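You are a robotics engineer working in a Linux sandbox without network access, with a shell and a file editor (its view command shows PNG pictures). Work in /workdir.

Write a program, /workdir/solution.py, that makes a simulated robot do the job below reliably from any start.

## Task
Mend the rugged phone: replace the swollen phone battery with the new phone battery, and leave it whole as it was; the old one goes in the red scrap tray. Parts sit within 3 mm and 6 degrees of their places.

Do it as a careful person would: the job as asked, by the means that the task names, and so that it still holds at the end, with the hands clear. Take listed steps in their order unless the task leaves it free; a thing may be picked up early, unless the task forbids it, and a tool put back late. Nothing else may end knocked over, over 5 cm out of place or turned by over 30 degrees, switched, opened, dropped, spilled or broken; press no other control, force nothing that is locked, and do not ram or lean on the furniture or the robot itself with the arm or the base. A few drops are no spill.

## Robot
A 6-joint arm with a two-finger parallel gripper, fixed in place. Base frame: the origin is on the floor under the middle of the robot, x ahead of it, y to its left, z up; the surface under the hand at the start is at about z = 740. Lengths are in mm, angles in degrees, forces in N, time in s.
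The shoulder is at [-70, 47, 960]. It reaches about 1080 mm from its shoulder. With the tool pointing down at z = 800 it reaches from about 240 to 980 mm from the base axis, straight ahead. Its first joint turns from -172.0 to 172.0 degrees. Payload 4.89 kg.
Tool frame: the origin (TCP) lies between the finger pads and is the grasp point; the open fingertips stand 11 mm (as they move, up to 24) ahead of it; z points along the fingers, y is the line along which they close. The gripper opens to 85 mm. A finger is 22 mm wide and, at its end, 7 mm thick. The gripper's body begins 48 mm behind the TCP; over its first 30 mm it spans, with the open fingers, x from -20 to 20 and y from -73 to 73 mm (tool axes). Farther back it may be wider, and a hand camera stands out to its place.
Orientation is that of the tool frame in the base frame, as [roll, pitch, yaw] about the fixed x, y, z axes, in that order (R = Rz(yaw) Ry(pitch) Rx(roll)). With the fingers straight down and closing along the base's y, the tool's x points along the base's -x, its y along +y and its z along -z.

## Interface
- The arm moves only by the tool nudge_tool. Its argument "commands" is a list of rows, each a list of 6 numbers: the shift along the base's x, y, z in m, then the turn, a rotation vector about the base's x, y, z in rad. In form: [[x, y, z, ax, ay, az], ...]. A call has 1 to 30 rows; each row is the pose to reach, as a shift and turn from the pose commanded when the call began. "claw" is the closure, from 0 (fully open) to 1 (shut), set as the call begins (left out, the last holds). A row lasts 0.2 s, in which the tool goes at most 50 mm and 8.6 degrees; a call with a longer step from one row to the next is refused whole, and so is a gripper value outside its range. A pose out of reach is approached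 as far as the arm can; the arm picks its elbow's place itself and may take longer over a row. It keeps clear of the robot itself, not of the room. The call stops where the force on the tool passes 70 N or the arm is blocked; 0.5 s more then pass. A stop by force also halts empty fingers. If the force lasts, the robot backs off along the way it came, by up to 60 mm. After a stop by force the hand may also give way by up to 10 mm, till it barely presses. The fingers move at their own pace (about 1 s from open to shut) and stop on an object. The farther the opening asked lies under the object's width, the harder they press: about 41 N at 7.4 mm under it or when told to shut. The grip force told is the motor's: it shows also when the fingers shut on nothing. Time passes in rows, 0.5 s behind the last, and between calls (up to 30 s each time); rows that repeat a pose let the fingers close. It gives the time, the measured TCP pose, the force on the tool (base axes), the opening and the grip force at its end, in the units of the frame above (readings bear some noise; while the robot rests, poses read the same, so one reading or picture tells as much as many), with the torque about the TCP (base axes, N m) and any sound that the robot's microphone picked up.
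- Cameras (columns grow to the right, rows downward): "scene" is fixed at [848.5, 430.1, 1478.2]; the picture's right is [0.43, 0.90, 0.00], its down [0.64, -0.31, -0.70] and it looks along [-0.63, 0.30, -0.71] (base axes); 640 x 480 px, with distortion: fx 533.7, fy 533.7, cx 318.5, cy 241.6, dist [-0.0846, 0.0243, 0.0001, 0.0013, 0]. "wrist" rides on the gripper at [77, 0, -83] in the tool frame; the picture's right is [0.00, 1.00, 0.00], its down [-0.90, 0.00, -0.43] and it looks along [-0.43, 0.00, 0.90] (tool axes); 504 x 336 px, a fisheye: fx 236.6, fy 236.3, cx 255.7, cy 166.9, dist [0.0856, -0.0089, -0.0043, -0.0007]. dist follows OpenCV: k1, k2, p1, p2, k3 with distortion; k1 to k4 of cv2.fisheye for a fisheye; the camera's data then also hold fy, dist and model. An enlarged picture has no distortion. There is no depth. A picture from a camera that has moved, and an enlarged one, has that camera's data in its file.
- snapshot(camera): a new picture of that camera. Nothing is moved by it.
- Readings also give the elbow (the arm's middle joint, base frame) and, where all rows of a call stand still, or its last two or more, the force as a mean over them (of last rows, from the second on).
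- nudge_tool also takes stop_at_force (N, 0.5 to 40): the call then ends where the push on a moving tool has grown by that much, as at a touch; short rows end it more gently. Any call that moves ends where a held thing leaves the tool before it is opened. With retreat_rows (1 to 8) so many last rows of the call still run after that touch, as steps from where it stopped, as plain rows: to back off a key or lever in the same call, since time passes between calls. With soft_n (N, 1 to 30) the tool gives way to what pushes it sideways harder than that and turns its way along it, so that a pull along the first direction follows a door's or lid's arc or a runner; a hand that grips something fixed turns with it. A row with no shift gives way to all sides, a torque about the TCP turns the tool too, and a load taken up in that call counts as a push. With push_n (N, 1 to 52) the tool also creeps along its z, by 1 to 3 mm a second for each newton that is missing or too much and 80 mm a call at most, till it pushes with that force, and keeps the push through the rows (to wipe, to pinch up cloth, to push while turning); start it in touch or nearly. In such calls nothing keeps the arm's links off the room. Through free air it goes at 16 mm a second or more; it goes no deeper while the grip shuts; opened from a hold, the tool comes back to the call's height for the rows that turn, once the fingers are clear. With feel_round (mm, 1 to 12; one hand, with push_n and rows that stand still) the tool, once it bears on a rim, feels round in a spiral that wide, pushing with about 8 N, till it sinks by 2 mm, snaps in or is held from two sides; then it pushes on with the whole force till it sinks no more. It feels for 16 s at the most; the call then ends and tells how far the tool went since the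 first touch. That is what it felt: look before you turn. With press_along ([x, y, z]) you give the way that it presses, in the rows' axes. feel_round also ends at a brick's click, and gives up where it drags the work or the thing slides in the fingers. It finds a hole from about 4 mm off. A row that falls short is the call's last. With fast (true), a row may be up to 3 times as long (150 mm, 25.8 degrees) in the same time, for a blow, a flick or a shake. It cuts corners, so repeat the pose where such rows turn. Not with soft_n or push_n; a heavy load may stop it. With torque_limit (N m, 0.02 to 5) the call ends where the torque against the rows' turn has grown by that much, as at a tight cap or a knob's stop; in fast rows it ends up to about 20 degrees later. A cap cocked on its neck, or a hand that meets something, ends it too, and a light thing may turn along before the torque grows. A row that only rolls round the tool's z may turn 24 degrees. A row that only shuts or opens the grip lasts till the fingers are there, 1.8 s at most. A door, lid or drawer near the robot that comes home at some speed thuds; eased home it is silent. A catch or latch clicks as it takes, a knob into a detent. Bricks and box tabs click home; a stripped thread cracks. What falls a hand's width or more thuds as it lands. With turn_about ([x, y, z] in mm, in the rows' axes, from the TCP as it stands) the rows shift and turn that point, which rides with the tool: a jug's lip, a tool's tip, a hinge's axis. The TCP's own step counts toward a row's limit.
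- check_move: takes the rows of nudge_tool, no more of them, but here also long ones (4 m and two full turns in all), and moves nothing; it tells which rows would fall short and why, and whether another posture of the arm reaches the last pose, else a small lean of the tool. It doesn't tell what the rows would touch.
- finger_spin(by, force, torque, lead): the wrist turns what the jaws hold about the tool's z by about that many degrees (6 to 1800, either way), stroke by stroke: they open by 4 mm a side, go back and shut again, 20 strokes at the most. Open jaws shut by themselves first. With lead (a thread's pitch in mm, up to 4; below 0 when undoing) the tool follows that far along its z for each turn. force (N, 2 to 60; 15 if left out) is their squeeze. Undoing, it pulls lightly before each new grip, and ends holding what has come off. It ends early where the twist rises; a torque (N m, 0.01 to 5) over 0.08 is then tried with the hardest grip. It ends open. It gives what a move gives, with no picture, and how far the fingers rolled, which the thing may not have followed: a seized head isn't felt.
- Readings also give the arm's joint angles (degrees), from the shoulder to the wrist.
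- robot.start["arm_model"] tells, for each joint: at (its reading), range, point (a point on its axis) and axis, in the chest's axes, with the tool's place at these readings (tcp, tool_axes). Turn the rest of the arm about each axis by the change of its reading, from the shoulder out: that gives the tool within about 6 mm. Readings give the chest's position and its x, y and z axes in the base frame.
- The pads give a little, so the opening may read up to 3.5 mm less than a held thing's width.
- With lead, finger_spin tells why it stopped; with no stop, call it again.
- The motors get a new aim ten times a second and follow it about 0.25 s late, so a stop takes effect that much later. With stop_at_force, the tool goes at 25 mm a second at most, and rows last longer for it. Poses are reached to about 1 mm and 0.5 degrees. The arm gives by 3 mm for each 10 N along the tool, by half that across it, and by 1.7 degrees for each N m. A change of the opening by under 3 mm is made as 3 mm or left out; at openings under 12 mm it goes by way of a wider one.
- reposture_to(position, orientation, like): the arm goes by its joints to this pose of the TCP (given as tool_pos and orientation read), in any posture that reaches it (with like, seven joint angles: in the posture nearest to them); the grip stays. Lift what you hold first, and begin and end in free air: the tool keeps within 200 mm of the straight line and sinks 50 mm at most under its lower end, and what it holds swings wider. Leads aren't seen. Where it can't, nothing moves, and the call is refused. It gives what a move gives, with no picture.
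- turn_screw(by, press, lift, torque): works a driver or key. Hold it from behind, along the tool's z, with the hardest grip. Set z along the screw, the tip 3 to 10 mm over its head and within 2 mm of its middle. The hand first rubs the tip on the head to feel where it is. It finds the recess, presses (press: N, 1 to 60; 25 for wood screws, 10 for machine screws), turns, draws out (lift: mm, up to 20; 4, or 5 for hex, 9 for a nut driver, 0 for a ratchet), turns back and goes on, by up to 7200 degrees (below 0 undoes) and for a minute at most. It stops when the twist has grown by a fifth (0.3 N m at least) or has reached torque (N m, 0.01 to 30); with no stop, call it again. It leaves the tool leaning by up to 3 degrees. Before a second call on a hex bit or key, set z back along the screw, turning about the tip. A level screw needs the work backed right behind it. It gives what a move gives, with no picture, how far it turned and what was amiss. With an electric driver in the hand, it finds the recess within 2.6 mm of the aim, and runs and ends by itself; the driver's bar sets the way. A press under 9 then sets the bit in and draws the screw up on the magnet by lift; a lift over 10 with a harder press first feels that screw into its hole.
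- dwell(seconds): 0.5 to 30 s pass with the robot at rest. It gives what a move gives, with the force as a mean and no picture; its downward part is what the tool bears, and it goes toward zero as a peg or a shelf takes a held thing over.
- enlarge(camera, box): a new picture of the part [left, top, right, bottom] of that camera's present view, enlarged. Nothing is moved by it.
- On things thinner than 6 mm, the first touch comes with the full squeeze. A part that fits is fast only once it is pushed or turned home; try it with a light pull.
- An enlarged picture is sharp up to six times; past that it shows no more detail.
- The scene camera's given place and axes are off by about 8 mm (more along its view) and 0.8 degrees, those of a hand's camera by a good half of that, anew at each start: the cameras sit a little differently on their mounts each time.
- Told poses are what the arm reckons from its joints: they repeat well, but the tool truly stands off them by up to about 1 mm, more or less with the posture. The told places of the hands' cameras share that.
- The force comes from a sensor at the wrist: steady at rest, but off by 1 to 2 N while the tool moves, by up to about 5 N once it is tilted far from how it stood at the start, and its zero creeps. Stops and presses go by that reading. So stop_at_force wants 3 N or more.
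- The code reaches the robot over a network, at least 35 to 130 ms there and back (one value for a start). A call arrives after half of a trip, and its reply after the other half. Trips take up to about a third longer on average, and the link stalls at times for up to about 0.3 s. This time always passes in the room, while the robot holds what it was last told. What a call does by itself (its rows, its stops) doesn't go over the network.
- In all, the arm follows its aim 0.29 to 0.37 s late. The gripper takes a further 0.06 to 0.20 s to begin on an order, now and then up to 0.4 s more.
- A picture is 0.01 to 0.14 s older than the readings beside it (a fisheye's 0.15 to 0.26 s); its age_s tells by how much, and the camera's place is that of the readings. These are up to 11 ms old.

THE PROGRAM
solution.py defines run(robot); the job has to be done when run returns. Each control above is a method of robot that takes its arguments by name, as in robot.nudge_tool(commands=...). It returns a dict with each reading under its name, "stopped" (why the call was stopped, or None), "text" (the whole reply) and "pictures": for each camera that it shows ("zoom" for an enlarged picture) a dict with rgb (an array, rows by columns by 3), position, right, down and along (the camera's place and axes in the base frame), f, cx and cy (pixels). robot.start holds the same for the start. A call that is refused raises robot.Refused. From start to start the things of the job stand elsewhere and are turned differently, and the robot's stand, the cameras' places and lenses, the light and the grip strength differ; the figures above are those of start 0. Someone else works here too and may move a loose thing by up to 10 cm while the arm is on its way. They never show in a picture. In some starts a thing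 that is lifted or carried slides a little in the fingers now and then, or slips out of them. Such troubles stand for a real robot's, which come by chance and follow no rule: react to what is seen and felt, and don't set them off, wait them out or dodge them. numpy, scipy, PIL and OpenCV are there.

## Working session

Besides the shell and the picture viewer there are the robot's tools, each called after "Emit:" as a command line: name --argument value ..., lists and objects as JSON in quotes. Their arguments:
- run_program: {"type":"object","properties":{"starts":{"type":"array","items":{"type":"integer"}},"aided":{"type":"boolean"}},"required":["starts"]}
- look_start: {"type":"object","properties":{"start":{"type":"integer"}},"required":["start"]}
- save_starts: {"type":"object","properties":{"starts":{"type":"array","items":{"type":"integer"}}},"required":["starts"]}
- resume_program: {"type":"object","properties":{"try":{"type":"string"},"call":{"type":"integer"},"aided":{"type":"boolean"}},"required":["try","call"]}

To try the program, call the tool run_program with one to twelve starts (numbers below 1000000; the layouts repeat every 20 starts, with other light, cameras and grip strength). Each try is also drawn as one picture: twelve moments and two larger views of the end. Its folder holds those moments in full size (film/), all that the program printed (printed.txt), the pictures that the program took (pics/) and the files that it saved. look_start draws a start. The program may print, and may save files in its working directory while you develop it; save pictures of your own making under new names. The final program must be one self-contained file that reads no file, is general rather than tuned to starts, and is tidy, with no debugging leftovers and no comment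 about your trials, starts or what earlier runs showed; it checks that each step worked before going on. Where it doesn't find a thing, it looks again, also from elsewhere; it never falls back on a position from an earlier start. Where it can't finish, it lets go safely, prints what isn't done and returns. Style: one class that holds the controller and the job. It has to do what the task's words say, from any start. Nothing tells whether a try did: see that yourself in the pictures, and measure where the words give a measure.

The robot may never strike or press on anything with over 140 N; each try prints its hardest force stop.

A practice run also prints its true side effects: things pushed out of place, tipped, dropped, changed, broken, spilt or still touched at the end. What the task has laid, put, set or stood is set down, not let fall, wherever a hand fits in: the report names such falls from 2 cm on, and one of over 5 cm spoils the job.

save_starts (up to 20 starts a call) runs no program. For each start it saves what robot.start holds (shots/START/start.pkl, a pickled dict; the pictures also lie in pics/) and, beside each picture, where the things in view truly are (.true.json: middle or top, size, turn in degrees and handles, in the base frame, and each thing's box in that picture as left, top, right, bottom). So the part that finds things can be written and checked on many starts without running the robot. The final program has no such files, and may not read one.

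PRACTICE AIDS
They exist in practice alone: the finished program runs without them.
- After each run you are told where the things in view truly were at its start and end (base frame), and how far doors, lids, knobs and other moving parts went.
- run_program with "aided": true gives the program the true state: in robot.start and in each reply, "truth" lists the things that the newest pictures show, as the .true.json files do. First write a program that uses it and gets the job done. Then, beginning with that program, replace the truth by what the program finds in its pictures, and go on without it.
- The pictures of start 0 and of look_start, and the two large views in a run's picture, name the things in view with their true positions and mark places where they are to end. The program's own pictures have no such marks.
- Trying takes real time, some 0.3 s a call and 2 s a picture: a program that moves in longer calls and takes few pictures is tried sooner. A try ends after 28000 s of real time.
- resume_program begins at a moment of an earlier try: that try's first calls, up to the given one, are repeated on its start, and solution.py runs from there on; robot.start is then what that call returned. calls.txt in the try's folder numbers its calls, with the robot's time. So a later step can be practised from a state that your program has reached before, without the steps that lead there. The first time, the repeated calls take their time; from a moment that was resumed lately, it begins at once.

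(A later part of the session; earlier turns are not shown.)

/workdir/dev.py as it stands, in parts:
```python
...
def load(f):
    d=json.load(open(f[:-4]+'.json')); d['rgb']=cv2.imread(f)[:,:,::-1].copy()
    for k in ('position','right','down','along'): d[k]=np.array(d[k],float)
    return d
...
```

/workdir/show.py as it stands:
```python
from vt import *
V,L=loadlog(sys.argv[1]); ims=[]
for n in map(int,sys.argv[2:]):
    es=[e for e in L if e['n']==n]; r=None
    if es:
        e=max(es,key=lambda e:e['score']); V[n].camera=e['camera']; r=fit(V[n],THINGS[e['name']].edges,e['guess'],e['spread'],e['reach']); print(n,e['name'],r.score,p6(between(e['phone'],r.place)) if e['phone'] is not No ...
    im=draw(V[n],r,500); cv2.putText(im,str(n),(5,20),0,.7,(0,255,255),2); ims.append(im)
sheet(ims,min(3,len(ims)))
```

```bash
cd /workdir; for s in 12 2 6 7; do echo == $s; grep -E "Trying|Stopped|CALIB|HEIGHT|GRIP|MEASURE|CRASH|> search" runs/011_start$s/printed.txt | cut -c1-130; done | head -150
```

```text
== 12
  CALIB mount [1.17, -1.71, -5.8, 0.13, -0.54, 0.31] phone [311.12, 594.47, 762.5, 0.0, 0.0, -0.05]
  MEASURE back cover [-0.09, -0.25, 0.01, 0.0, 0.0, -0.02]
  GRIP back cover True [0.15, -0.23, -40.19, 0.21, -0.06, -0.16]
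  MEASURE back cover [-0.32, -131.84, -22.01, 0.0, 0.0, -0.01]
  MEASURE connector shield [-21.06, 0.1, 0.01, 0.0, 0.0, -0.01]
  GRIP connector shield True [1.86, -0.32, -25.37, -0.2, -0.15, -0.01]
  MEASURE connector shield [-153.67, -72.34, -22.03, 0.0, 0.0, 0.02]
  MEASURE battery connector [-27.01, -0.35, 0.01, 0.0, 0.0, -0.07]
  GRIP battery connector True [0.57, -0.57, -29.1, -0.29, -0.1, -0.16]
  MEASURE battery connector [116.19, -97.72, -22.0, 0.0, 0.0, 0.47]
  > search scrap tray
  MEASURE scrap tray [224.97, 14.87, -21.98, 0.0, 0.0, -0.02]
  MEASURE swollen battery [23.18, -0.19, 0.02, 0.0, 0.0, 0.0]
  GRIP swollen battery True [0.04, -0.6, -24.24, 0.0, 0.07, -0.14]
  MEASURE swollen battery [225.18, 14.76, -17.99, 0.0, 0.0, 0.01]
  MEASURE scrap tray [224.99, 14.96, -21.99, 0.0, 0.0, 0.01]
  > search new battery
  MEASURE new battery None
  > search new battery
  MEASURE new battery [109.23, 89.81, -22.02, 0.0, 0.0, -19.37]
  GRIP new battery True [-0.58, 0.03, -26.06, 0.3, 0.27, -0.0]
Trying again: the new battery has to be taken anew.
  MEASURE new battery [-144.98, -163.4, -19.02, -2.38, 1.7, -0.35]
Trying again: the fingers didn't close on the new battery.
  MEASURE new battery [-144.04, -165.93, -19.04, -2.55, 1.57, 0.72]
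  GRIP new battery False [1.94, -0.59, -25.58, 0.15, -2.1, -0.1]
  GRIP new battery True [1.72, -0.66, -25.61, 0.16, -2.1, -0.07]
  HEIGHT 0.65 [0.56, 0.0, 0.65, -0.24, -0.4, 0.09]
  MEASURE new battery [23.18, -0.12, -0.01, 0.0, 0.0, 0.18]
  MEASURE battery connector [116.29, -97.84, -22.0, 0.0, 0.0, 0.46]
  GRIP battery connector True [1.1, -0.52, -28.7, 0.21, -0.1, 0.01]
  GRIP battery connector True [1.4, -0.19, -28.7, 0.21, -0.11, 0.17]
  HEIGHT 1.40 [0.13, 0.36, 1.4, 0.01, -0.01, -0.18]
  MEASURE battery connector [-27.02, -0.13, 0.01, 0.0, 0.0, -0.24]
  MEASURE connector shield [-153.61, -72.04, -22.03, 0.0, 0.0, -0.02]
  GRIP connector shield True [2.15, -0.15, -25.12, -0.1, -0.13, -0.32]
  GRIP connector shield True [2.1, -0.35, -25.1, -0.09, -0.21, -0.19]
  HEIGHT 1.09 [0.3, -0.19, 1.09, 0.01, -0.11, 0.06]
  MEASURE connector shield [-21.01, -0.14, 0.01, 0.0, 0.0, 0.01]
  MEASURE back cover [-0.28, -131.97, -22.01, 0.0, 0.0, -0.01]
  GRIP back cover True [0.72, -0.25, -40.03, -0.09, -0.07, 0.33]
  GRIP back cover True [0.45, -0.44, -40.06, -0.09, -0.07, 0.41]
  HEIGHT 1.24 [-0.25, 0.22, 1.24, 0.01, 0.03, 0.36]
  MEASURE back cover [-0.23, -0.06, 0.01, 0.0, 0.0, -0.04]
== 2
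  CALIB mount [1.29, 2.48, -5.75, -0.16, 0.34, 0.09] phone [261.63, 544.55, 762.6, 0.0, 0.0, -0.12]
  MEASURE back cover [-0.25, -0.06, 0.0, 0.0, 0.0, 0.01]
  GRIP back cover True [-0.41, -0.32, -40.31, 0.01, 0.16, 0.31]
  MEASURE back cover [18.11, -124.27, -22.02, 0.0, 0.0, -0.48]
  MEASURE connector shield [-21.09, 0.06, 0.01, 0.0, 0.0, -0.09]
  GRIP connector shield True [1.95, -0.29, -25.01, 0.11, 0.18, -0.07]
  MEASURE connector shield [-99.53, -122.53, -22.03, 0.0, 0.0, -0.02]
  MEASURE battery connector [-27.32, -0.29, 0.0, 0.0, 0.0, -0.05]
  GRIP battery connector True [1.08, -0.62, -29.51, 0.12, 0.19, -0.21]
  MEASURE battery connector [-162.24, -48.1, -21.99, 0.0, 0.0, 0.36]
  > search scrap tray
  MEASURE scrap tray [224.89, 15.12, -22.02, 0.0, 0.0, 0.01]
  MEASURE swollen battery [23.22, -0.11, 0.01, 0.0, 0.0, 0.02]
  GRIP swollen battery True [0.34, -0.55, -23.25, 0.01, -0.12, 0.04]
  MEASURE swollen battery [224.95, 15.26, -17.99, 0.0, 0.0, -0.12]
  MEASURE scrap tray [224.81, 14.99, -22.01, 0.0, 0.0, 0.03]
  > search new battery
  MEASURE new battery [5.1, 86.23, -22.02, 0.0, 0.0, 173.4]
  GRIP new battery True [-0.02, -1.53, -18.39, 0.03, 0.08, 89.89]
Trying again: the new battery has to be taken anew.
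  MEASURE new battery [168.36, -106.58, -22.03, 0.0, 0.0, 0.51]
  GRIP new battery True [-0.04, -0.7, -24.18, 0.11, -0.12, 0.08]
  GRIP new battery True [0.07, -0.53, -24.21, 0.11, -0.09, 0.03]
  HEIGHT -0.41 [0.28, 0.04, -0.41, 0.01, 0.01, -0.34]
  MEASURE new battery [23.38, -0.25, -0.02, 0.0, 0.0, -0.36]
  MEASURE battery connector [-162.13, -48.17, -22.0, 0.0, 0.0, 0.37]
  GRIP battery connector True [0.61, -0.7, -28.71, 0.12, 0.11, 0.29]
  GRIP battery connector True [0.31, -0.66, -28.73, 0.12, 0.14, 0.43]
  HEIGHT 0.97 [0.45, 0.37, 0.97, 0.01, 0.04, 0.05]
  MEASURE battery connector [-27.23, -0.27, 0.0, 0.0, 0.0, -0.07]
  MEASURE connector shield [-99.63, -122.5, -22.03, 0.0, 0.0, 0.06]
  GRIP connector shield True [2.2, -0.4, -25.22, 0.1, 0.04, -0.16]
  GRIP connector shield True [2.42, -0.5, -25.23, 0.11, -0.02, -0.06]
  HEIGHT 1.28 [-0.08, -0.16, 1.28, 0.11, -0.12, -0.04]
  MEASURE connector shield [-20.99, -0.16, 0.01, 0.0, 0.0, -0.03]
  MEASURE back cover [18.2, -124.19, -22.01, 0.0, 0.0, -0.47]
  GRIP back cover True [-0.19, -0.3, -40.14, 0.01, 0.24, 0.41]
  GRIP back cover True [-0.02, -0.5, -40.18, 0.02, 0.25, 0.32]
  HEIGHT 1.12 [0.24, 0.31, 1.12, 0.02, 0.05, 0.04]
  MEASURE back cover [-0.17, -0.03, 0.0, 0.0, 0.0, -0.1]
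== 6
  CALIB mount [0.65, -2.63, 5.0, -0.27, -0.11, -0.07] phone [603.74, 308.89, 762.5, 0.0, 0.0, -44.96]
  MEASURE back cover [-0.03, 0.04, 0.01, 0.0, 0.0, -0.02]
  GRIP back cover True [-0.27, -0.19, -40.2, 0.01, 0.23, 0.15]
  MEASURE back cover [-1.15, -136.28, -22.02, 0.0, 0.0, 0.02]
  MEASURE connector shield [-20.77, 0.26, 0.02, 0.0, 0.0, -0.08]
  GRIP connector shield True [1.5, -0.17, -25.1, 0.21, 0.26, 0.03]
  MEASURE connector shield [-153.64, -67.87, -22.03, 0.0, 0.0, 0.08]
  MEASURE battery connector [-27.12, -0.15, 0.01, 0.0, 0.0, -0.08]
  GRIP battery connector True [0.5, -0.08, -28.68, 0.2, 0.25, -0.1]
  MEASURE battery connector [114.33, -95.95, -22.01, 0.0, 0.0, -0.04]
  > search scrap tray
  MEASURE scrap tray [225.23, 15.0, -22.0, 0.0, 0.0, -179.99]
  MEASURE swollen battery [23.1, 0.02, 0.01, 0.0, 0.0, 0.01]
  GRIP swollen battery True [-0.2, -0.34, -23.33, 0.2, 0.16, 0.03]
  MEASURE swollen battery [224.42, 14.84, -17.99, 0.0, 0.0, 0.03]
  MEASURE scrap tray [225.3, 14.72, -22.01, 0.0, 0.0, 179.98]
  > search new battery
  MEASURE new battery [-259.34, -7.84, -22.02, 0.0, 0.0, 28.66]
  GRIP new battery True [0.38, 0.38, -24.15, -0.11, -0.07, -0.0]
  GRIP new battery True [0.4, -0.18, -24.18, -0.1, -0.03, 0.06]
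  HEIGHT 0.22 [0.09, 0.51, 0.22, 0.0, 0.17, 0.21]
  MEASURE new battery [23.41, 0.62, -0.03, 0.0, 0.0, 0.15]
  MEASURE battery connector [114.54, -95.71, -21.99, 0.0, 0.0, -0.02]
  GRIP battery connector True [0.21, 0.02, -28.49, 0.1, -0.03, 0.07]
  GRIP battery connector True [0.16, -0.15, -28.5, 0.1, -0.05, -0.05]
  HEIGHT 1.40 [0.45, 0.44, 1.4, 0.0, -0.05, -0.29]
  MEASURE battery connector [-27.19, -0.04, 0.0, 0.0, 0.0, -0.21]
  MEASURE connector shield [-153.56, -67.77, -22.03, 0.0, 0.0, 0.03]
  GRIP connector shield True [2.11, -0.17, -24.46, 0.1, 0.01, -0.28]
  GRIP connector shield True [1.92, -0.3, -24.46, 0.11, -0.05, -0.15]
  HEIGHT 1.14 [0.07, 0.0, 1.14, 0.11, -0.15, 0.1]
  MEASURE connector shield [-20.84, 0.29, 0.02, 0.0, 0.0, 0.03]
  MEASURE back cover [-1.09, -136.23, -22.0, 0.0, 0.0, -0.01]
  GRIP back cover True [-0.06, -0.04, -40.44, 0.1, 0.12, 0.29]
  GRIP back cover True [0.09, -0.18, -40.45, 0.1, 0.13, 0.37]
  HEIGHT 1.15 [0.01, 0.47, 1.15, 0.1, 0.03, 0.13]
  MEASURE back cover [-0.02, -0.04, 0.01, 0.0, 0.0, -0.02]
== 7
  CALIB mount [5.04, -3.28, 4.25, -0.27, 0.26, -0.38] phone [545.68, -209.35, 762.4, 0.0, 0.0, -90.07]
  MEASURE back cover [0.05, 0.06, 0.0, 0.0, 0.0, -0.01]
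  GRIP back cover True [-0.29, 0.33, -39.6, 0.49, 0.21, -0.67]
  MEASURE back cover [0.8, -129.26, -22.01, 0.0, 0.0, 0.44]
  MEASURE connector shield [-21.2, 0.29, -0.02, 0.0, 0.0, -0.07]
  GRIP connector shield True [2.46, -0.01, -25.11, 0.5, 0.17, -0.09]
  MEASURE connector shield [-122.34, -118.45, -22.03, 0.0, 0.0, 0.5]
  MEASURE battery connector [-26.92, 0.17, 0.0, 0.0, 0.0, -0.06]
  GRIP battery connector False [0.67, 1.08, -29.48, 0.28, -0.66, 0.33]
  MEASURE battery connector [115.75, -96.17, -22.0, 0.0, 0.0, -0.48]
  > search scrap tray
  MEASURE scrap tray [224.75, 15.11, -22.01, 0.0, 0.0, 0.0]
  MEASURE swollen battery [23.35, 0.11, 0.0, 0.0, 0.0, 0.0]
  GRIP swollen battery True [-0.23, 0.97, -24.05, 0.18, -0.28, -0.11]
  MEASURE swollen battery [224.54, 15.37, -17.98, 0.0, 0.0, 0.02]
  MEASURE scrap tray [224.87, 15.15, -22.02, 0.0, 0.0, -0.0]
  > search new battery
  MEASURE new battery [-298.53, 45.92, -22.02, 0.0, 0.0, 18.36]
  GRIP new battery False [-0.17, 0.0, -23.72, 0.1, -0.2, -0.21]
  GRIP new battery True [-1.03, 1.02, -23.79, 0.09, -0.12, -0.18]
  HEIGHT 0.01 [-0.62, 0.47, 0.01, -0.11, 0.08, 0.09]
  MEASURE new battery [22.98, 0.43, -0.02, 0.0, 0.0, 0.15]
  MEASURE battery connector [115.78, -96.26, -22.0, 0.0, 0.0, -0.51]
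  GRIP battery connector False [1.27, 1.15, -29.27, -0.13, -0.34, -0.33]
  GRIP battery connector True [1.44, 1.1, -29.27, -0.13, -0.32, -0.49]
```

View /workdir/runs/011_start12/film.png

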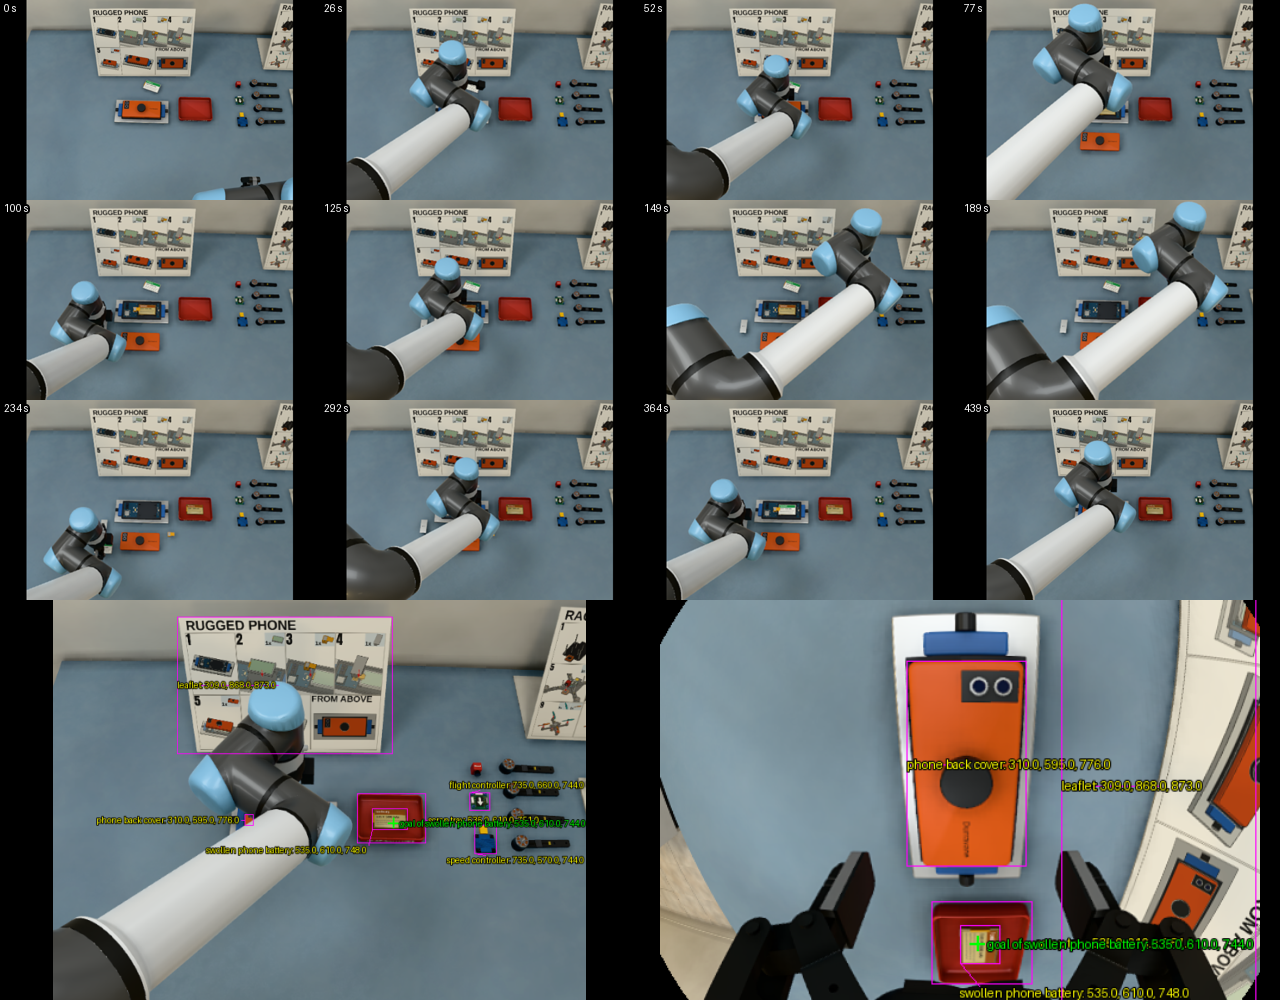

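```bash
cd /workdir; f=runs/011_start12/printed.txt; a=$(grep -n "> observe new battery" $f | head -1 | cut -d: -f1); sed -n "$a,+135p" $f | cut -c1-170
```

```text
  > observe new battery
  > search new battery
      fit new battery pic 32 10 score 0.49 [216.05, 28.28, -21.88, 0.07, 0.0, 0.04]
      fit new battery pic 32 10 score 0.55 [185.33, 254.59, -23.52, 0.01, 0.0, 84.59]
      fit new battery pic 32 10 score 0.55 [186.8, 271.74, -22.63, 0.01, 0.01, 86.2]
      fit new battery pic 32 10 score 0.48 [29.18, 130.62, -21.82, 0.03, 0.0, -21.08]
      fit new battery pic 32 10 score 0.53 [184.01, 242.49, -22.08, 0.01, -0.0, 82.9]
      fit new battery pic 33 10 score 0.27 [187.08, 271.27, -23.57, 0.01, -0.0, 86.34]
      fit new battery pic 34 10 score 0.27 [185.37, 256.11, -25.11, 0.02, 0.0, 84.62]
    #138 t197 [19.76, 19.65, 207.4, 0.0, -0.1, 0.15] err [-0.2, -0.4, -0.6] F [0.3, -0.2, 0.3] op 85.2 0.2 j6 54.6  
      fit new battery pic 35 10 score 0.77 [37.32, 122.37, -19.53, -0.0, -0.02, -20.19]
      fit new battery pic 35 10 score 0.48 [-54.89, 0.18, -23.17, -0.0, 0.01, -89.49]
      fit new battery pic 35 10 score 0.35 [88.67, -5.18, -22.44, 0.0, -0.0, -90.85]
      fit new battery pic 35 10 score 0.56 [48.02, 150.52, -23.87, 0.03, 0.0, 159.77]
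      fit new battery pic 35 10 score 0.34 [54.63, 117.02, -21.6, 0.0, -0.01, -20.36]
      fit new battery pic 36 10 score 1.00 [38.05, 123.68, -21.95, -0.04, 0.01, -19.92]
    #141 t199 [46.77, 120.37, 207.6, -0.3, -0.1, -20.05] err [-0.7, 0.1, -0.4] F [-0.2, 0.4, 0.2] op 85.2 0.1 j6 77.6  
    #142 t201 [47.27, 119.97, 52.4, 0.0, -0.1, -19.95] err [-0.2, -0.3, -0.6] F [0.0, 0.3, 0.8] op 85.2 0.1 j6 77.4  
  > measure new battery
      fit new battery pic 37 0.15 score 0.05 [39.09, 123.3, -22.0, 0.0, -0.0, -20.34]
      fit new battery pic 37 10 score 0.04 [39.06, 123.18, -21.97, 0.12, -0.01, -20.52]
      fit new battery pic 37 10 score 0.07 [37.62, 120.19, -21.49, -0.05, -0.14, -20.37]
  MEASURE new battery None
  > search new battery
    #144 t203 [47.27, 119.77, 208.0, 0.0, -0.1, -19.95] err [-0.2, -0.5, 0.0] F [-0.5, -0.2, 0.0] op 85.2 0.2 j6 77.4  
    #145 t205 [58.4, 89.68, 207.4, -0.0, -0.0, -0.15] err [0.3, -0.3, -0.6] F [-0.1, 0.6, 0.1] op 85.2 0.1 j6 55.6  
      fit new battery pic 38 10 score 0.80 [107.69, 89.33, -19.02, -0.0, -0.02, -19.88]
      fit new battery pic 38 10 score 0.36 [86.1, -7.73, -20.74, -0.01, -0.01, -90.03]
      fit new battery pic 38 10 score 0.41 [-56.7, -3.02, -22.28, 0.0, 0.0, -90.04]
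      fit new battery pic 38 10 score 0.51 [120.82, 84.43, -19.26, 0.02, -0.0, -20.53]
      fit new battery pic 38 10 score 0.39 [92.19, 95.33, -20.85, 0.0, -0.0, -19.93]
      fit new battery pic 39 10 score 0.88 [109.21, 90.15, -22.45, -0.07, -0.06, -19.34]
    #148 t207 [118.6, 86.03, 207.9, -0.0, 0.0, -19.35] err [-0.0, -0.8, -0.1] F [-0.9, 0.5, 0.3] op 85.2 0.1 j6 70.9  
    #149 t209 [118.9, 86.93, 52.6, -0.0, 0.0, -19.25] err [0.3, 0.1, -0.4] F [-0.2, 1.0, 0.3] op 85.2 0.0 j6 70.9  
  > measure new battery
      fit new battery pic 40 0.15 score 1.00 [109.23, 89.81, -22.02, -0.0, 0.0, -19.37]
      fit new battery pic 40 10 score 1.00 [109.37, 89.7, -22.43, -0.47, -0.17, -19.38]
      fit new battery pic 40 10 score 0.72 [107.12, 89.98, -17.81, 0.17, 3.39, -18.9]
  MEASURE new battery [109.23, 89.81, -22.02, 0.0, 0.0, -19.37]
  > pick new battery
    #151 t210 [118.8, 86.63, 58.2, -0.0, -0.1, -19.25] err [0.2, -0.2, 0.2] F [0.1, 0.3, 0.2] op 85.2 0.0 j6 70.9  
    #152 t211 [109.4, 89.43, 58.1, -0.0, 0.0, -19.25] err [0.2, -0.4, 0.1] F [-0.2, 0.4, 1.0] op 55.2 0.1 j6 71.6  
    #153 t213 [108.6, 89.43, 14.9, -0.0, 0.0, -19.25] err [-0.6, -0.4, 0.2] F [-0.1, 0.0, 0.9] op 55.2 0.1 j6 71.6  
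    #154 t214 [108.7, 89.53, 15.1, -0.0, 0.0, -19.25] err [-0.5, -0.3, 0.4] F [0.0, -0.2, 1.1] op 55.2 0.0 j6 71.6  
    #155 t215 [109.7, 89.83, 14.9, -0.0, 0.0, -19.25] err [0.1, -0.2, 0.2] F [0.0, 0.8, 0.5] op 55.2 0.0 j6 71.5  
    #156 t217 [109.7, 89.93, 3.3, -0.2, -0.1, -19.25] err [0.1, -0.1, 1.6] F [-0.8, 0.7, 3.7] op 55.2 0.1 j6 71.6  
    #157 t219 [109.8, 89.63, 4.0, -0.3, -0.2, -19.35] err [0.2, -0.4, 2.3] F [-0.8, -0.2, 5.3] op 45.9 36.5 j6 71.7  
  > check_grip new battery
      fit new battery pic 41 0.2 score 0.98 [109.3, 89.69, -22.06, -0.0, 0.07, -19.35]
      fit new battery pic 41 10 score 0.97 [109.42, 89.65, -22.26, -0.02, 0.08, -19.35]
  GRIP new battery True [-0.58, 0.03, -26.06, 0.3, 0.27, -0.0]
    #159 t222 [109.5, 89.63, 11.8, -0.2, -0.1, -19.35] err [-0.1, -0.4, 0.1] F [-0.1, 0.5, -0.4] op 45.9 37.2 j6 71.6  
Trying again: the new battery has to be taken anew.
  > set_down
    #160 t223 [109.5, 89.83, 45.2, -0.2, -0.1, -19.35] err [-0.1, -0.2, 0.1] F [-0.4, 0.0, -0.7] op 45.9 36.8 j6 71.6  
    #161 t227 [-143.58, -161.59, 44.8, -0.4, -0.3, -0.25] err [-0.0, 0.3, -0.3] F [-0.3, 0.2, -0.4] op 45.9 37.0 j6 59.2  
    #162 t229 [-143.28, -161.99, 13.5, -0.4, -0.3, -0.25] err [0.3, -0.1, -0.6] F [-0.6, 0.5, -0.4] op 45.9 36.7 j6 59.2  
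    #163 t232 [-143.48, -161.89, 4.0, -0.4, -0.3, -0.25] err [0.0, 0.0, 0.0] F [0.4, 0.2, 0.6] op 45.9 36.5 j6 59.1 stopped in row 9: the force on the tool changed by as 
  > release
    #164 t234 [-143.48, -161.89, 4.0, -0.4, -0.3, -0.25] err [0.0, 0.0, 0.0] F [0.1, -0.4, 0.4] op 54.0 0.1 j6 59.1  
    #165 t235 [-143.18, -161.89, 17.9, -0.4, -0.3, -0.25] err [0.3, 0.0, -0.1] F [-0.7, 0.1, -0.4] op 54.0 0.2 j6 59.1  
    #166 t236 [-143.38, -162.69, 88.0, -0.3, -0.3, -0.25] err [0.1, -0.8, 0.0] F [0.4, -0.2, -0.3] op 54.0 0.1 j6 59.1  
  > free_spots new battery
    #167 t238 [-143.58, -161.89, 238.0, -0.3, -0.3, -0.25] err [-0.1, 0.0, 0.0] F [-0.6, 0.0, 0.0] op 54.0 0.0 j6 59.2  
    #168 t240 [20.12, -170.25, 237.9, -0.3, -0.2, 0.25] err [0.1, -0.3, -0.1] F [-0.4, 0.1, 0.0] op 85.2 0.0 j6 42.0  
  SPOTS [[148.0, -164.0], [0.0, -236.0], [72.0, -228.0], [-60.0, -248.0]]
  > observe new battery
    #170 t242 [-134.78, -161.98, 238.0, 0.2, 0.0, -0.35] err [-0.9, 0.1, 0.0] F [0.4, -0.1, 0.2] op 85.2 0.1 j6 57.9  
    #171 t244 [-133.78, -162.68, 53.0, 0.2, 0.1, -0.35] err [0.1, -0.6, 0.0] F [0.1, 0.2, 0.4] op 85.2 0.1 j6 57.6  
  > measure new battery
      fit new battery pic 43 0.15 score 0.81 [-143.75, -162.76, -22.01, -0.0, 0.0, -0.32]
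      fit new battery pic 43 10 score 0.98 [-144.98, -163.4, -19.02, -2.38, 1.7, -0.35]
      fit new battery pic 43 10 score 0.98 [-144.92, -163.36, -19.03, -2.02, 1.54, -0.36]
  MEASURE new battery [-144.98, -163.4, -19.02, -2.38, 1.7, -0.35]
  > pick new battery
    #173 t245 [-133.58, -162.68, 58.1, 0.2, 0.1, -0.25] err [0.3, -0.6, 0.1] F [-0.2, 0.0, -0.6] op 85.2 0.1 j6 57.6  
    #174 t247 [-144.08, -161.79, 58.1, -2.4, 1.6, -0.35] err [-0.2, 0.1, 0.1] F [-0.3, -0.1, 0.0] op 55.2 0.1 j6 58.9  
    #175 t248 [-143.68, -162.39, 17.8, -2.3, 1.6, -0.35] err [0.2, -0.5, 0.1] F [-0.4, 0.4, 1.1] op 55.2 0.1 j6 58.8  
    #176 t250 [-143.68, -162.39, 17.8, -2.3, 1.6, -0.35] err [0.2, -0.5, 0.1] F [-0.3, 0.4, 1.2] op 55.2 0.0 j6 58.8  
    #177 t252 [-144.38, -162.49, 4.9, -2.3, 1.6, -0.35] err [-0.1, -0.1, 0.2] F [0.0, 0.3, 0.6] op 55.2 0.1 j6 58.9  
    #178 t253 [-143.88, -161.69, 10.4, -2.4, 1.4, -0.35] err [0.0, 0.0, 0.0] F [0.2, 1.5, 3.9] op 0.0 27.9 j6 59.0 stopped in row 2: the held thing left the tool; the com
    #179 t256 [-143.88, -161.99, 10.1, -2.4, 1.5, -0.35] err [0.0, -0.3, -0.3] F [0.1, 0.0, 0.0] op 54.9 0.1 j6 59.0  
Trying again: the fingers didn't close on the new battery.
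    #180 t257 [-143.88, -162.09, 86.2, -2.4, 1.4, -0.35] err [0.0, -0.4, -1.8] F [-0.2, 0.1, -0.2] op 54.9 0.1 j6 59.0  
  > free_spots new battery
    #181 t260 [-144.28, -162.59, 237.3, -2.4, 1.4, -0.35] err [-0.4, -0.9, -0.7] F [-0.3, -0.1, -0.2] op 54.9 0.0 j6 59.0  
    #182 t262 [20.12, -170.05, 237.0, -0.1, 0.0, -0.25] err [0.1, -0.1, -1.0] F [-1.2, -0.3, 0.1] op 85.2 0.0 j6 42.3  
  SPOTS [[148.0, -164.0], [0.0, -234.0], [62.0, -234.0], [-58.0, -250.0]]
  > observe new battery
    #184 t263 [-135.48, -163.59, 236.5, -0.2, -0.2, -0.25] err [-0.5, -0.1, -1.5] F [0.2, 0.4, -0.1] op 85.2 0.1 j6 57.9  
    #185 t266 [-135.58, -164.09, 52.0, -0.1, 0.0, -0.25] err [-0.6, -0.6, -1.0] F [-0.5, 0.4, 0.9] op 85.2 0.0 j6 57.8  
  > measure new battery
      fit new battery pic 45 0.15 score 0.86 [-142.78, -165.31, -22.01, -0.0, -0.0, 0.77]
      fit new battery pic 45 10 score 0.98 [-144.04, -165.93, -19.04, -2.55, 1.57, 0.72]
      fit new battery pic 45 10 score 0.98 [-144.1, -165.95, -18.93, -2.75, 1.66, 0.7]
  MEASURE new battery [-144.04, -165.93, -19.04, -2.55, 1.57, 0.72]
  > pick new battery
    #187 t267 [-135.48, -163.99, 57.1, -0.1, 0.0, -0.25] err [-0.5, -0.5, -0.9] F [-0.1, 0.5, -0.4] op 85.2 0.1 j6 57.8  
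    #188 t268 [-143.18, -164.09, 56.9, -2.7, 1.6, 0.85] err [-0.1, 0.2, -1.1] F [0.3, 0.2, 0.1] op 55.2 0.1 j6 57.6  
    #189 t270 [-143.08, -164.09, 17.2, -2.7, 1.6, 0.85] err [-0.0, 0.2, -0.5] F [-0.4, -0.1, 0.6] op 55.2 0.0 j6 57.6  
    #190 t271 [-143.08, -163.99, 17.3, -2.7, 1.6, 0.85] err [-0.0, 0.3, -0.4] F [-0.2, -0.1, 0.8] op 55.2 0.0 j6 57.6  
    #191 t273 [-143.18, -164.79, 3.4, -2.7, 1.6, 0.85] err [0.2, 0.1, -1.3] F [0.0, 0.1, 0.3] op 55.2 0.0 j6 57.5  
    #192 t275 [-143.28, -164.79, 3.5, -2.7, 1.6, 0.85] err [0.1, 0.1, -1.2] F [-0.2, 0.6, 0.5] op 45.9 37.3 j6 57.6  
  > check_grip new battery
      fit new battery pic 46 0.2 score 0.57 [-144.3, -166.17, -19.04, -2.58, 1.56, -0.53]
      fit new battery pic 46 10 score 0.96 [-142.03, -166.57, -22.07, -2.55, -0.51, 0.85]
  GRIP new battery False [1.94, -0.59, -25.58, 0.15, -2.1, -0.1]
    #194 t277 [-142.98, -164.29, 13.6, -2.7, 1.6, 0.85] err [0.2, 0.1, -1.1] F [-0.6, 0.1, -1.4] op 45.9 37.1 j6 57.6  
  > insert new battery
    #195 t278 [-143.18, -164.29, 43.7, -2.7, 1.6, 0.85] err [-0.0, 0.1, -0.9] F [-0.6, -0.1, -0.5] op 45.9 37.1 j6 57.6  
    #196 t281 [21.78, 0.55, 42.9, -0.2, 2.2, 0.15] err [-0.4, 0.1, -1.7] F [-0.2, 0.2, -0.5] op 45.9 37.0 j6 52.8  
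    #197 t282 [21.98, 0.55, 34.5, -0.1, 2.1, 0.15] err [-0.2, 0.1, -1.1] F [-0.2, 0.1, -0.2] op 45.9 37.6 j6 52.8  
  > check_grip new battery
      fit new battery pic 47 0.2 score 0.94 [22.76, -0.15, 8.84, 0.06, 0.0, 0.08]
      fit new battery pic 47 10 score 0.93 [22.84, -0.15, 8.67, 0.07, 0.04, 0.1]
  GRIP new battery True [1.72, -0.66, -25.61, 0.16, -2.1, -0.07]
    #199 t284 [21.98, 0.45, 30.4, -0.1, 2.1, 0.15] err [-0.4, -0.1, -1.3] F [0.0, 0.0, 0.4] op 45.9 37.4 j6 52.8  
    #200 t285 [21.98, 0.55, 30.5, -0.1, 2.1, 0.15] err [-0.7, -0.1, -1.2] F [-0.2, 0.3, 0.2] op 45.9 37.0 j6 52.8  
    #201 t286 [23.08, 0.45, 30.2, -0.1, 2.1, 0.15] err [0.1, -0.1, -1.5] F [-0.6, 0.1, -0.3] op 45.9 37.0 j6 52.7  
    #202 t288 [23.08, 0.45, 30.2, -0.1, 2.1, 0.15] err [0.6, -0.2, -1.5] F [-0.3, 0.0, 0.2] op 45.9 37.1 j6 52.7  
    #203 t290 [22.48, 0.45, 26.7, -0.2, 2.0, 0.15] err [0.0, 0.0, 0.0] F [-0.6, 0.1, 1.2] op 45.9 37.0 j6 52.8 stopped in row 8: the force on the tool changed by as much 
    #204 t291 [22.58, 0.55, 26.4, -0.3, 1.8, 0.15] err [0.1, 0.1, 2.4] F [-1.4, -0.7, 5.1] op 45.9 37.1 j6 52.9  
    #205 t292 [22.78, 0.65, 26.3, -0.4, 1.7, 0.15] err [0.3, 0.2, 3.5] F [-1.6, -0.6, 7.1] op 45.9 37.1 j6 53.0  
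  > height_over_seat new battery
  HEIGHT 0.65 [0.56, 0.0, 0.65, -0.24, -0.4, 0.09]
    #206 t294 [22.98, 0.55, 26.5, -0.3, 1.9, 0.15] err [0.5, 0.1, 0.9] F [-0.8, 0.1, 3.5] op 45.9 37.0 j6 52.9  
  > release
    #207 t296 [22.98, 0.55, 25.7, -0.3, 1.9, 0.15] err [0.5, 0.1, 0.1] F [-0.7, 0.2, 0.8] op 54.0 0.0 j6 52.9  
    #208 t297 [22.88, 0.35, 39.8, -0.3, 1.9, 0.15] err [0.4, -0.1, 0.2] F [-0.4, 0.1, 0.3] op 54.0 0.1 j6 52.9  
  > observe new battery
    #209 t298 [22.18, 0.95, 65.7, -0.2, 1.9, 0.15] err [-0.3, 0.5, 0.2] F [-0.1, 0.1, 0.4] op 54.0 0.1 j6 52.9  
    #210 t299 [33.98, 0.16, 65.5, -0.2, -0.0, 0.15] err [0.1, 0.4, 0.0] F [-0.6, 0.0, -0.4] op 85.2 0.0 j6 52.6  
  > measure new battery
      fit new battery pic 48 0.15 score 1.00 [23.18, -0.12, -0.01, -0.0, 0.0, 0.18]
      fit new battery pic 48 10 score 1.00 [23.34, -0.19, -0.36, -0.52, -0.14, 0.17]
      fit new battery pic 48 10 score 0.62 [20.11, -1.39, 7.98, -0.09, 3.34, -0.15]
```

```bash
cd /workdir; python3 - <<'E'
import json,glob,numpy as np
for s in range(20):
    T={}
    for f in glob.glob(f'shots/{s}/**/*.true.json',recursive=True):
        d=json.load(open(f))
        for t in (d if isinstance(d,list) else d.get('things',d)):
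            T.setdefault(t['name'],[]).append(t)
    c=T['phone back cover'][0]; yaw=np.radians(c.get('turn',c.get('turned',0)))
    if s==0: print(c)
    R=np.array([[np.cos(yaw),np.sin(yaw)],[-np.sin(yaw),np.cos(yaw)]]); o=np.array(c['middle'][:2])
    def rel(t): return np.round(R@(np.array(t.get('middle',t.get('top'))[:2])-o)).astype(int).tolist()+[round(t.get('turn',0)-np.degrees(yaw))]
    print(s,c['middle'],round(np.degrees(yaw)),'bat',[rel(t) for t in T.get('new phone battery',[])][:1],'leaf',[(rel(t),t['middle']) for t in T.get('leaflet',[])][:1])
E
python3 show.py 11 43 45 41 46 47 48 >/dev/null; ls -d runs/011*; sed -i 's/glob.glob(.\/workdir\/runs\/%03d_\*.%int(d))\[0\]/"\/workdir\/runs\/%03d_start%s"%(int(d.split(":")[0]),d.split(":")[1])/' vt.py; python3 show.py 11:12 43 45 41 46 47 48
```

```text
{'name': 'phone back cover', 'centre': [310.0, 695.0, 776.0], 'size': [156.0, 72.0, 27.0], 'yaw': 0.0, 'tilt': 0, 'foot_top_z': [762.0, 789.0], 'box': [363, 196, 404, 243]}
runs/011_start12
runs/011_start2
runs/011_start6
runs/011_start7
43 new battery 0.9826086956521739 [-144.98 -163.4   -19.02   -2.38    1.7    -0.35]
45 new battery 0.9826086956521739 [-144.04 -165.93  -19.04   -2.55    1.57    0.72]
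41 new battery 0.9793670146223428 [109.3   89.69 -22.06  -0.     0.07 -19.35]
46 new battery 0.9565217391304348 [-142.03 -166.57  -22.07   -2.55   -0.51    0.85]
47 new battery 0.9361898136912912 [22.76 -0.15  8.84  0.06  0.    0.08]
48 new battery 1.0 [23.18 -0.12 -0.01 -0.    0.    0.18]Traceback (most recent call last):
  File "<stdin>", line 10, in <module>
KeyError: 'middle'
```

View /workdir/v/m.png

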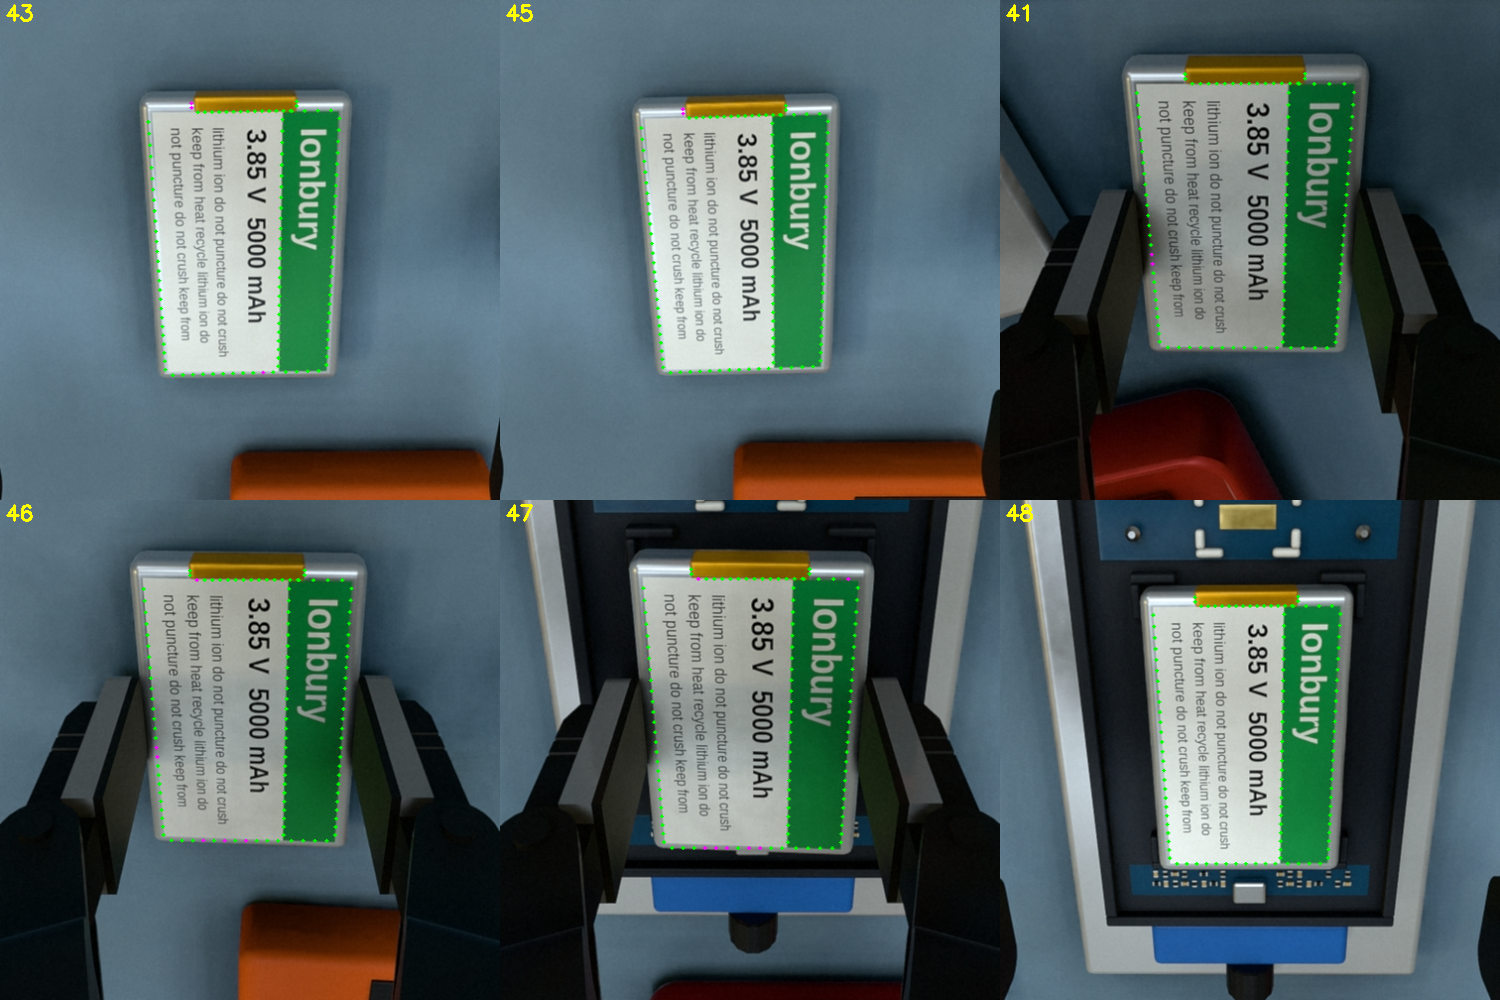

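```bash
cd /workdir; cat t2.py; python3 - <<'E'
import json,glob,numpy as np
for s in range(20):
    T={}
    for f in glob.glob(f'shots/{s}/**/*.true.json',recursive=True):
        d=json.load(open(f))
        for t in (d if isinstance(d,list) else d.get('things',d)):
            T.setdefault(t['name'],[]).append(t)
    c=T['phone back cover'][0]; yaw=np.radians(c['yaw'])
    R=np.array([[np.cos(yaw),np.sin(yaw)],[-np.sin(yaw),np.cos(yaw)]]); o=np.array(c['centre'][:2])
    def rel(t): return np.round(R@(np.array(t['centre'][:2])-o)).astype(int).tolist()+[round(t['yaw']-np.degrees(yaw))]
    print(s,c['centre'],round(np.degrees(yaw)),'bat',[rel(t) for t in T.get('new phone battery',[])][:1],'leaf',[(rel(t),t['centre'],t['size']) for t in T.get('leaflet',[])][:2])
E
```

```text
from vt import *
import pickle
for s in range(20):
    d=pickle.load(open(f'shots/{s}/start.pkl','rb')); p=d['pictures']['scene']
    K=np.array([[p['f'],0,p['cx']],[0,p['f'],p['cy']],[0,0,1]]); p['rgb']=cv2.undistort(p['rgb'],K,p['dist'])
    j=PhoneRepair(SimpleNamespace(start=d)); v=j.view_of(p,False)
    c=p['position']+p['along']*(740-p['position'][2])/p['along'][2]
    T={t['name']:t for t in json.load(open(f'shots/{s}/pics/000_scene.true.json'))['things']}
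    out=[]
    for th,nm,h,half in ((COVER,'phone back cover',22,550),(NEW_BATTERY,'new phone battery',0,450),(TRAY,'red scrap tray',0,450)):
        cell=float(np.clip(extent(th)/28,.8,3)); t=time.time()
        R=sorted([fit(v,th.edges,q,ROUGHLY,2.5*cell) for q in candidates(v,th.edges,level(*c[:2],740+h),half,cell)],key=lambda r:-r.score)
        tr=T[nm].get('centre',T[nm].get('top'))
        out.append(' '.join('%.2f(%.0f,%.0f)'%(r.score,np.linalg.norm(r.place[:2,3]-tr[:2]),wrap(yaw_of(r.place)-T[nm]['yaw'])) for r in R[:2])+' %.1fs'%(time.time()-t))
        c=np.array(T['phone back cover']['centre'])
    print(s,' | '.join(out))
0 [310.0, 695.0, 776.0] 0 bat [[-253, -1, 50]] leaf []
1 [310.0, 545.0, 776.0] 0 bat [[-178, 114, -83]] leaf []
2 [260.0, 545.0, 776.0] 0 bat [[6, 86, 173]] leaf []
3 [210.0, 545.0, 776.0] 0 bat [[-216, -111, -150]] leaf []
4 [210.0, 695.0, 776.0] 0 bat [[-185, 88, -123]] leaf []
5 [360.0, 545.0, 776.0] 0 bat [[-285, -57, -52]] leaf [([-85, 228, -13], [275.0, 773.0, 873.0], [420.0, 193.0, 265.0]), ([-85, 228, -13], [275.0, 773.0, 873.0], [420.0, 193.0, 265.0])]
6 [605.0, 308.0, 776.0] -45 bat [[-259, -8, 29]] leaf []
7 [545.0, -210.0, 776.0] -90 bat [[-299, 46, 18]] leaf []
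8 [260.0, 545.0, 776.0] 0 bat [[-117, -180, 106]] leaf []
9 [210.0, 645.0, 776.0] 0 bat [[-225, -65, 176]] leaf []
10 [210.0, 545.0, 776.0] 0 bat [[-147, 121, 180]] leaf []
11 [210.0, 645.0, 776.0] 0 bat [[-135, 89, -165]] leaf []
12 [310.0, 595.0, 776.0] 0 bat [[39, 123, -20]] leaf []
13 [360.0, 595.0, 776.0] 0 bat [[-211, -30, 28]] leaf []
14 [260.0, 545.0, 776.0] 0 bat [[-60, -176, 27]] leaf [([60, 220, 12], [320.0, 765.0, 873.0], [420.0, 193.0, 265.0]), ([60, 220, 12], [320.0, 765.0, 873.0], [420.0, 193.0, 265.0])]
15 [310.0, 645.0, 776.0] 0 bat [[-237, 1, 74]] leaf []
16 [310.0, 545.0, 776.0] 0 bat [[48, 113, 12]] leaf []
17 [360.0, 695.0, 776.0] 0 bat [[-118, -155, 165]] leaf []
18 [310.0, 645.0, 776.0] 0 bat [[-241, 1, -52]] leaf []
19 [310.0, 545.0, 776.0] 0 bat [[-93, -146, 23]] leaf []
```

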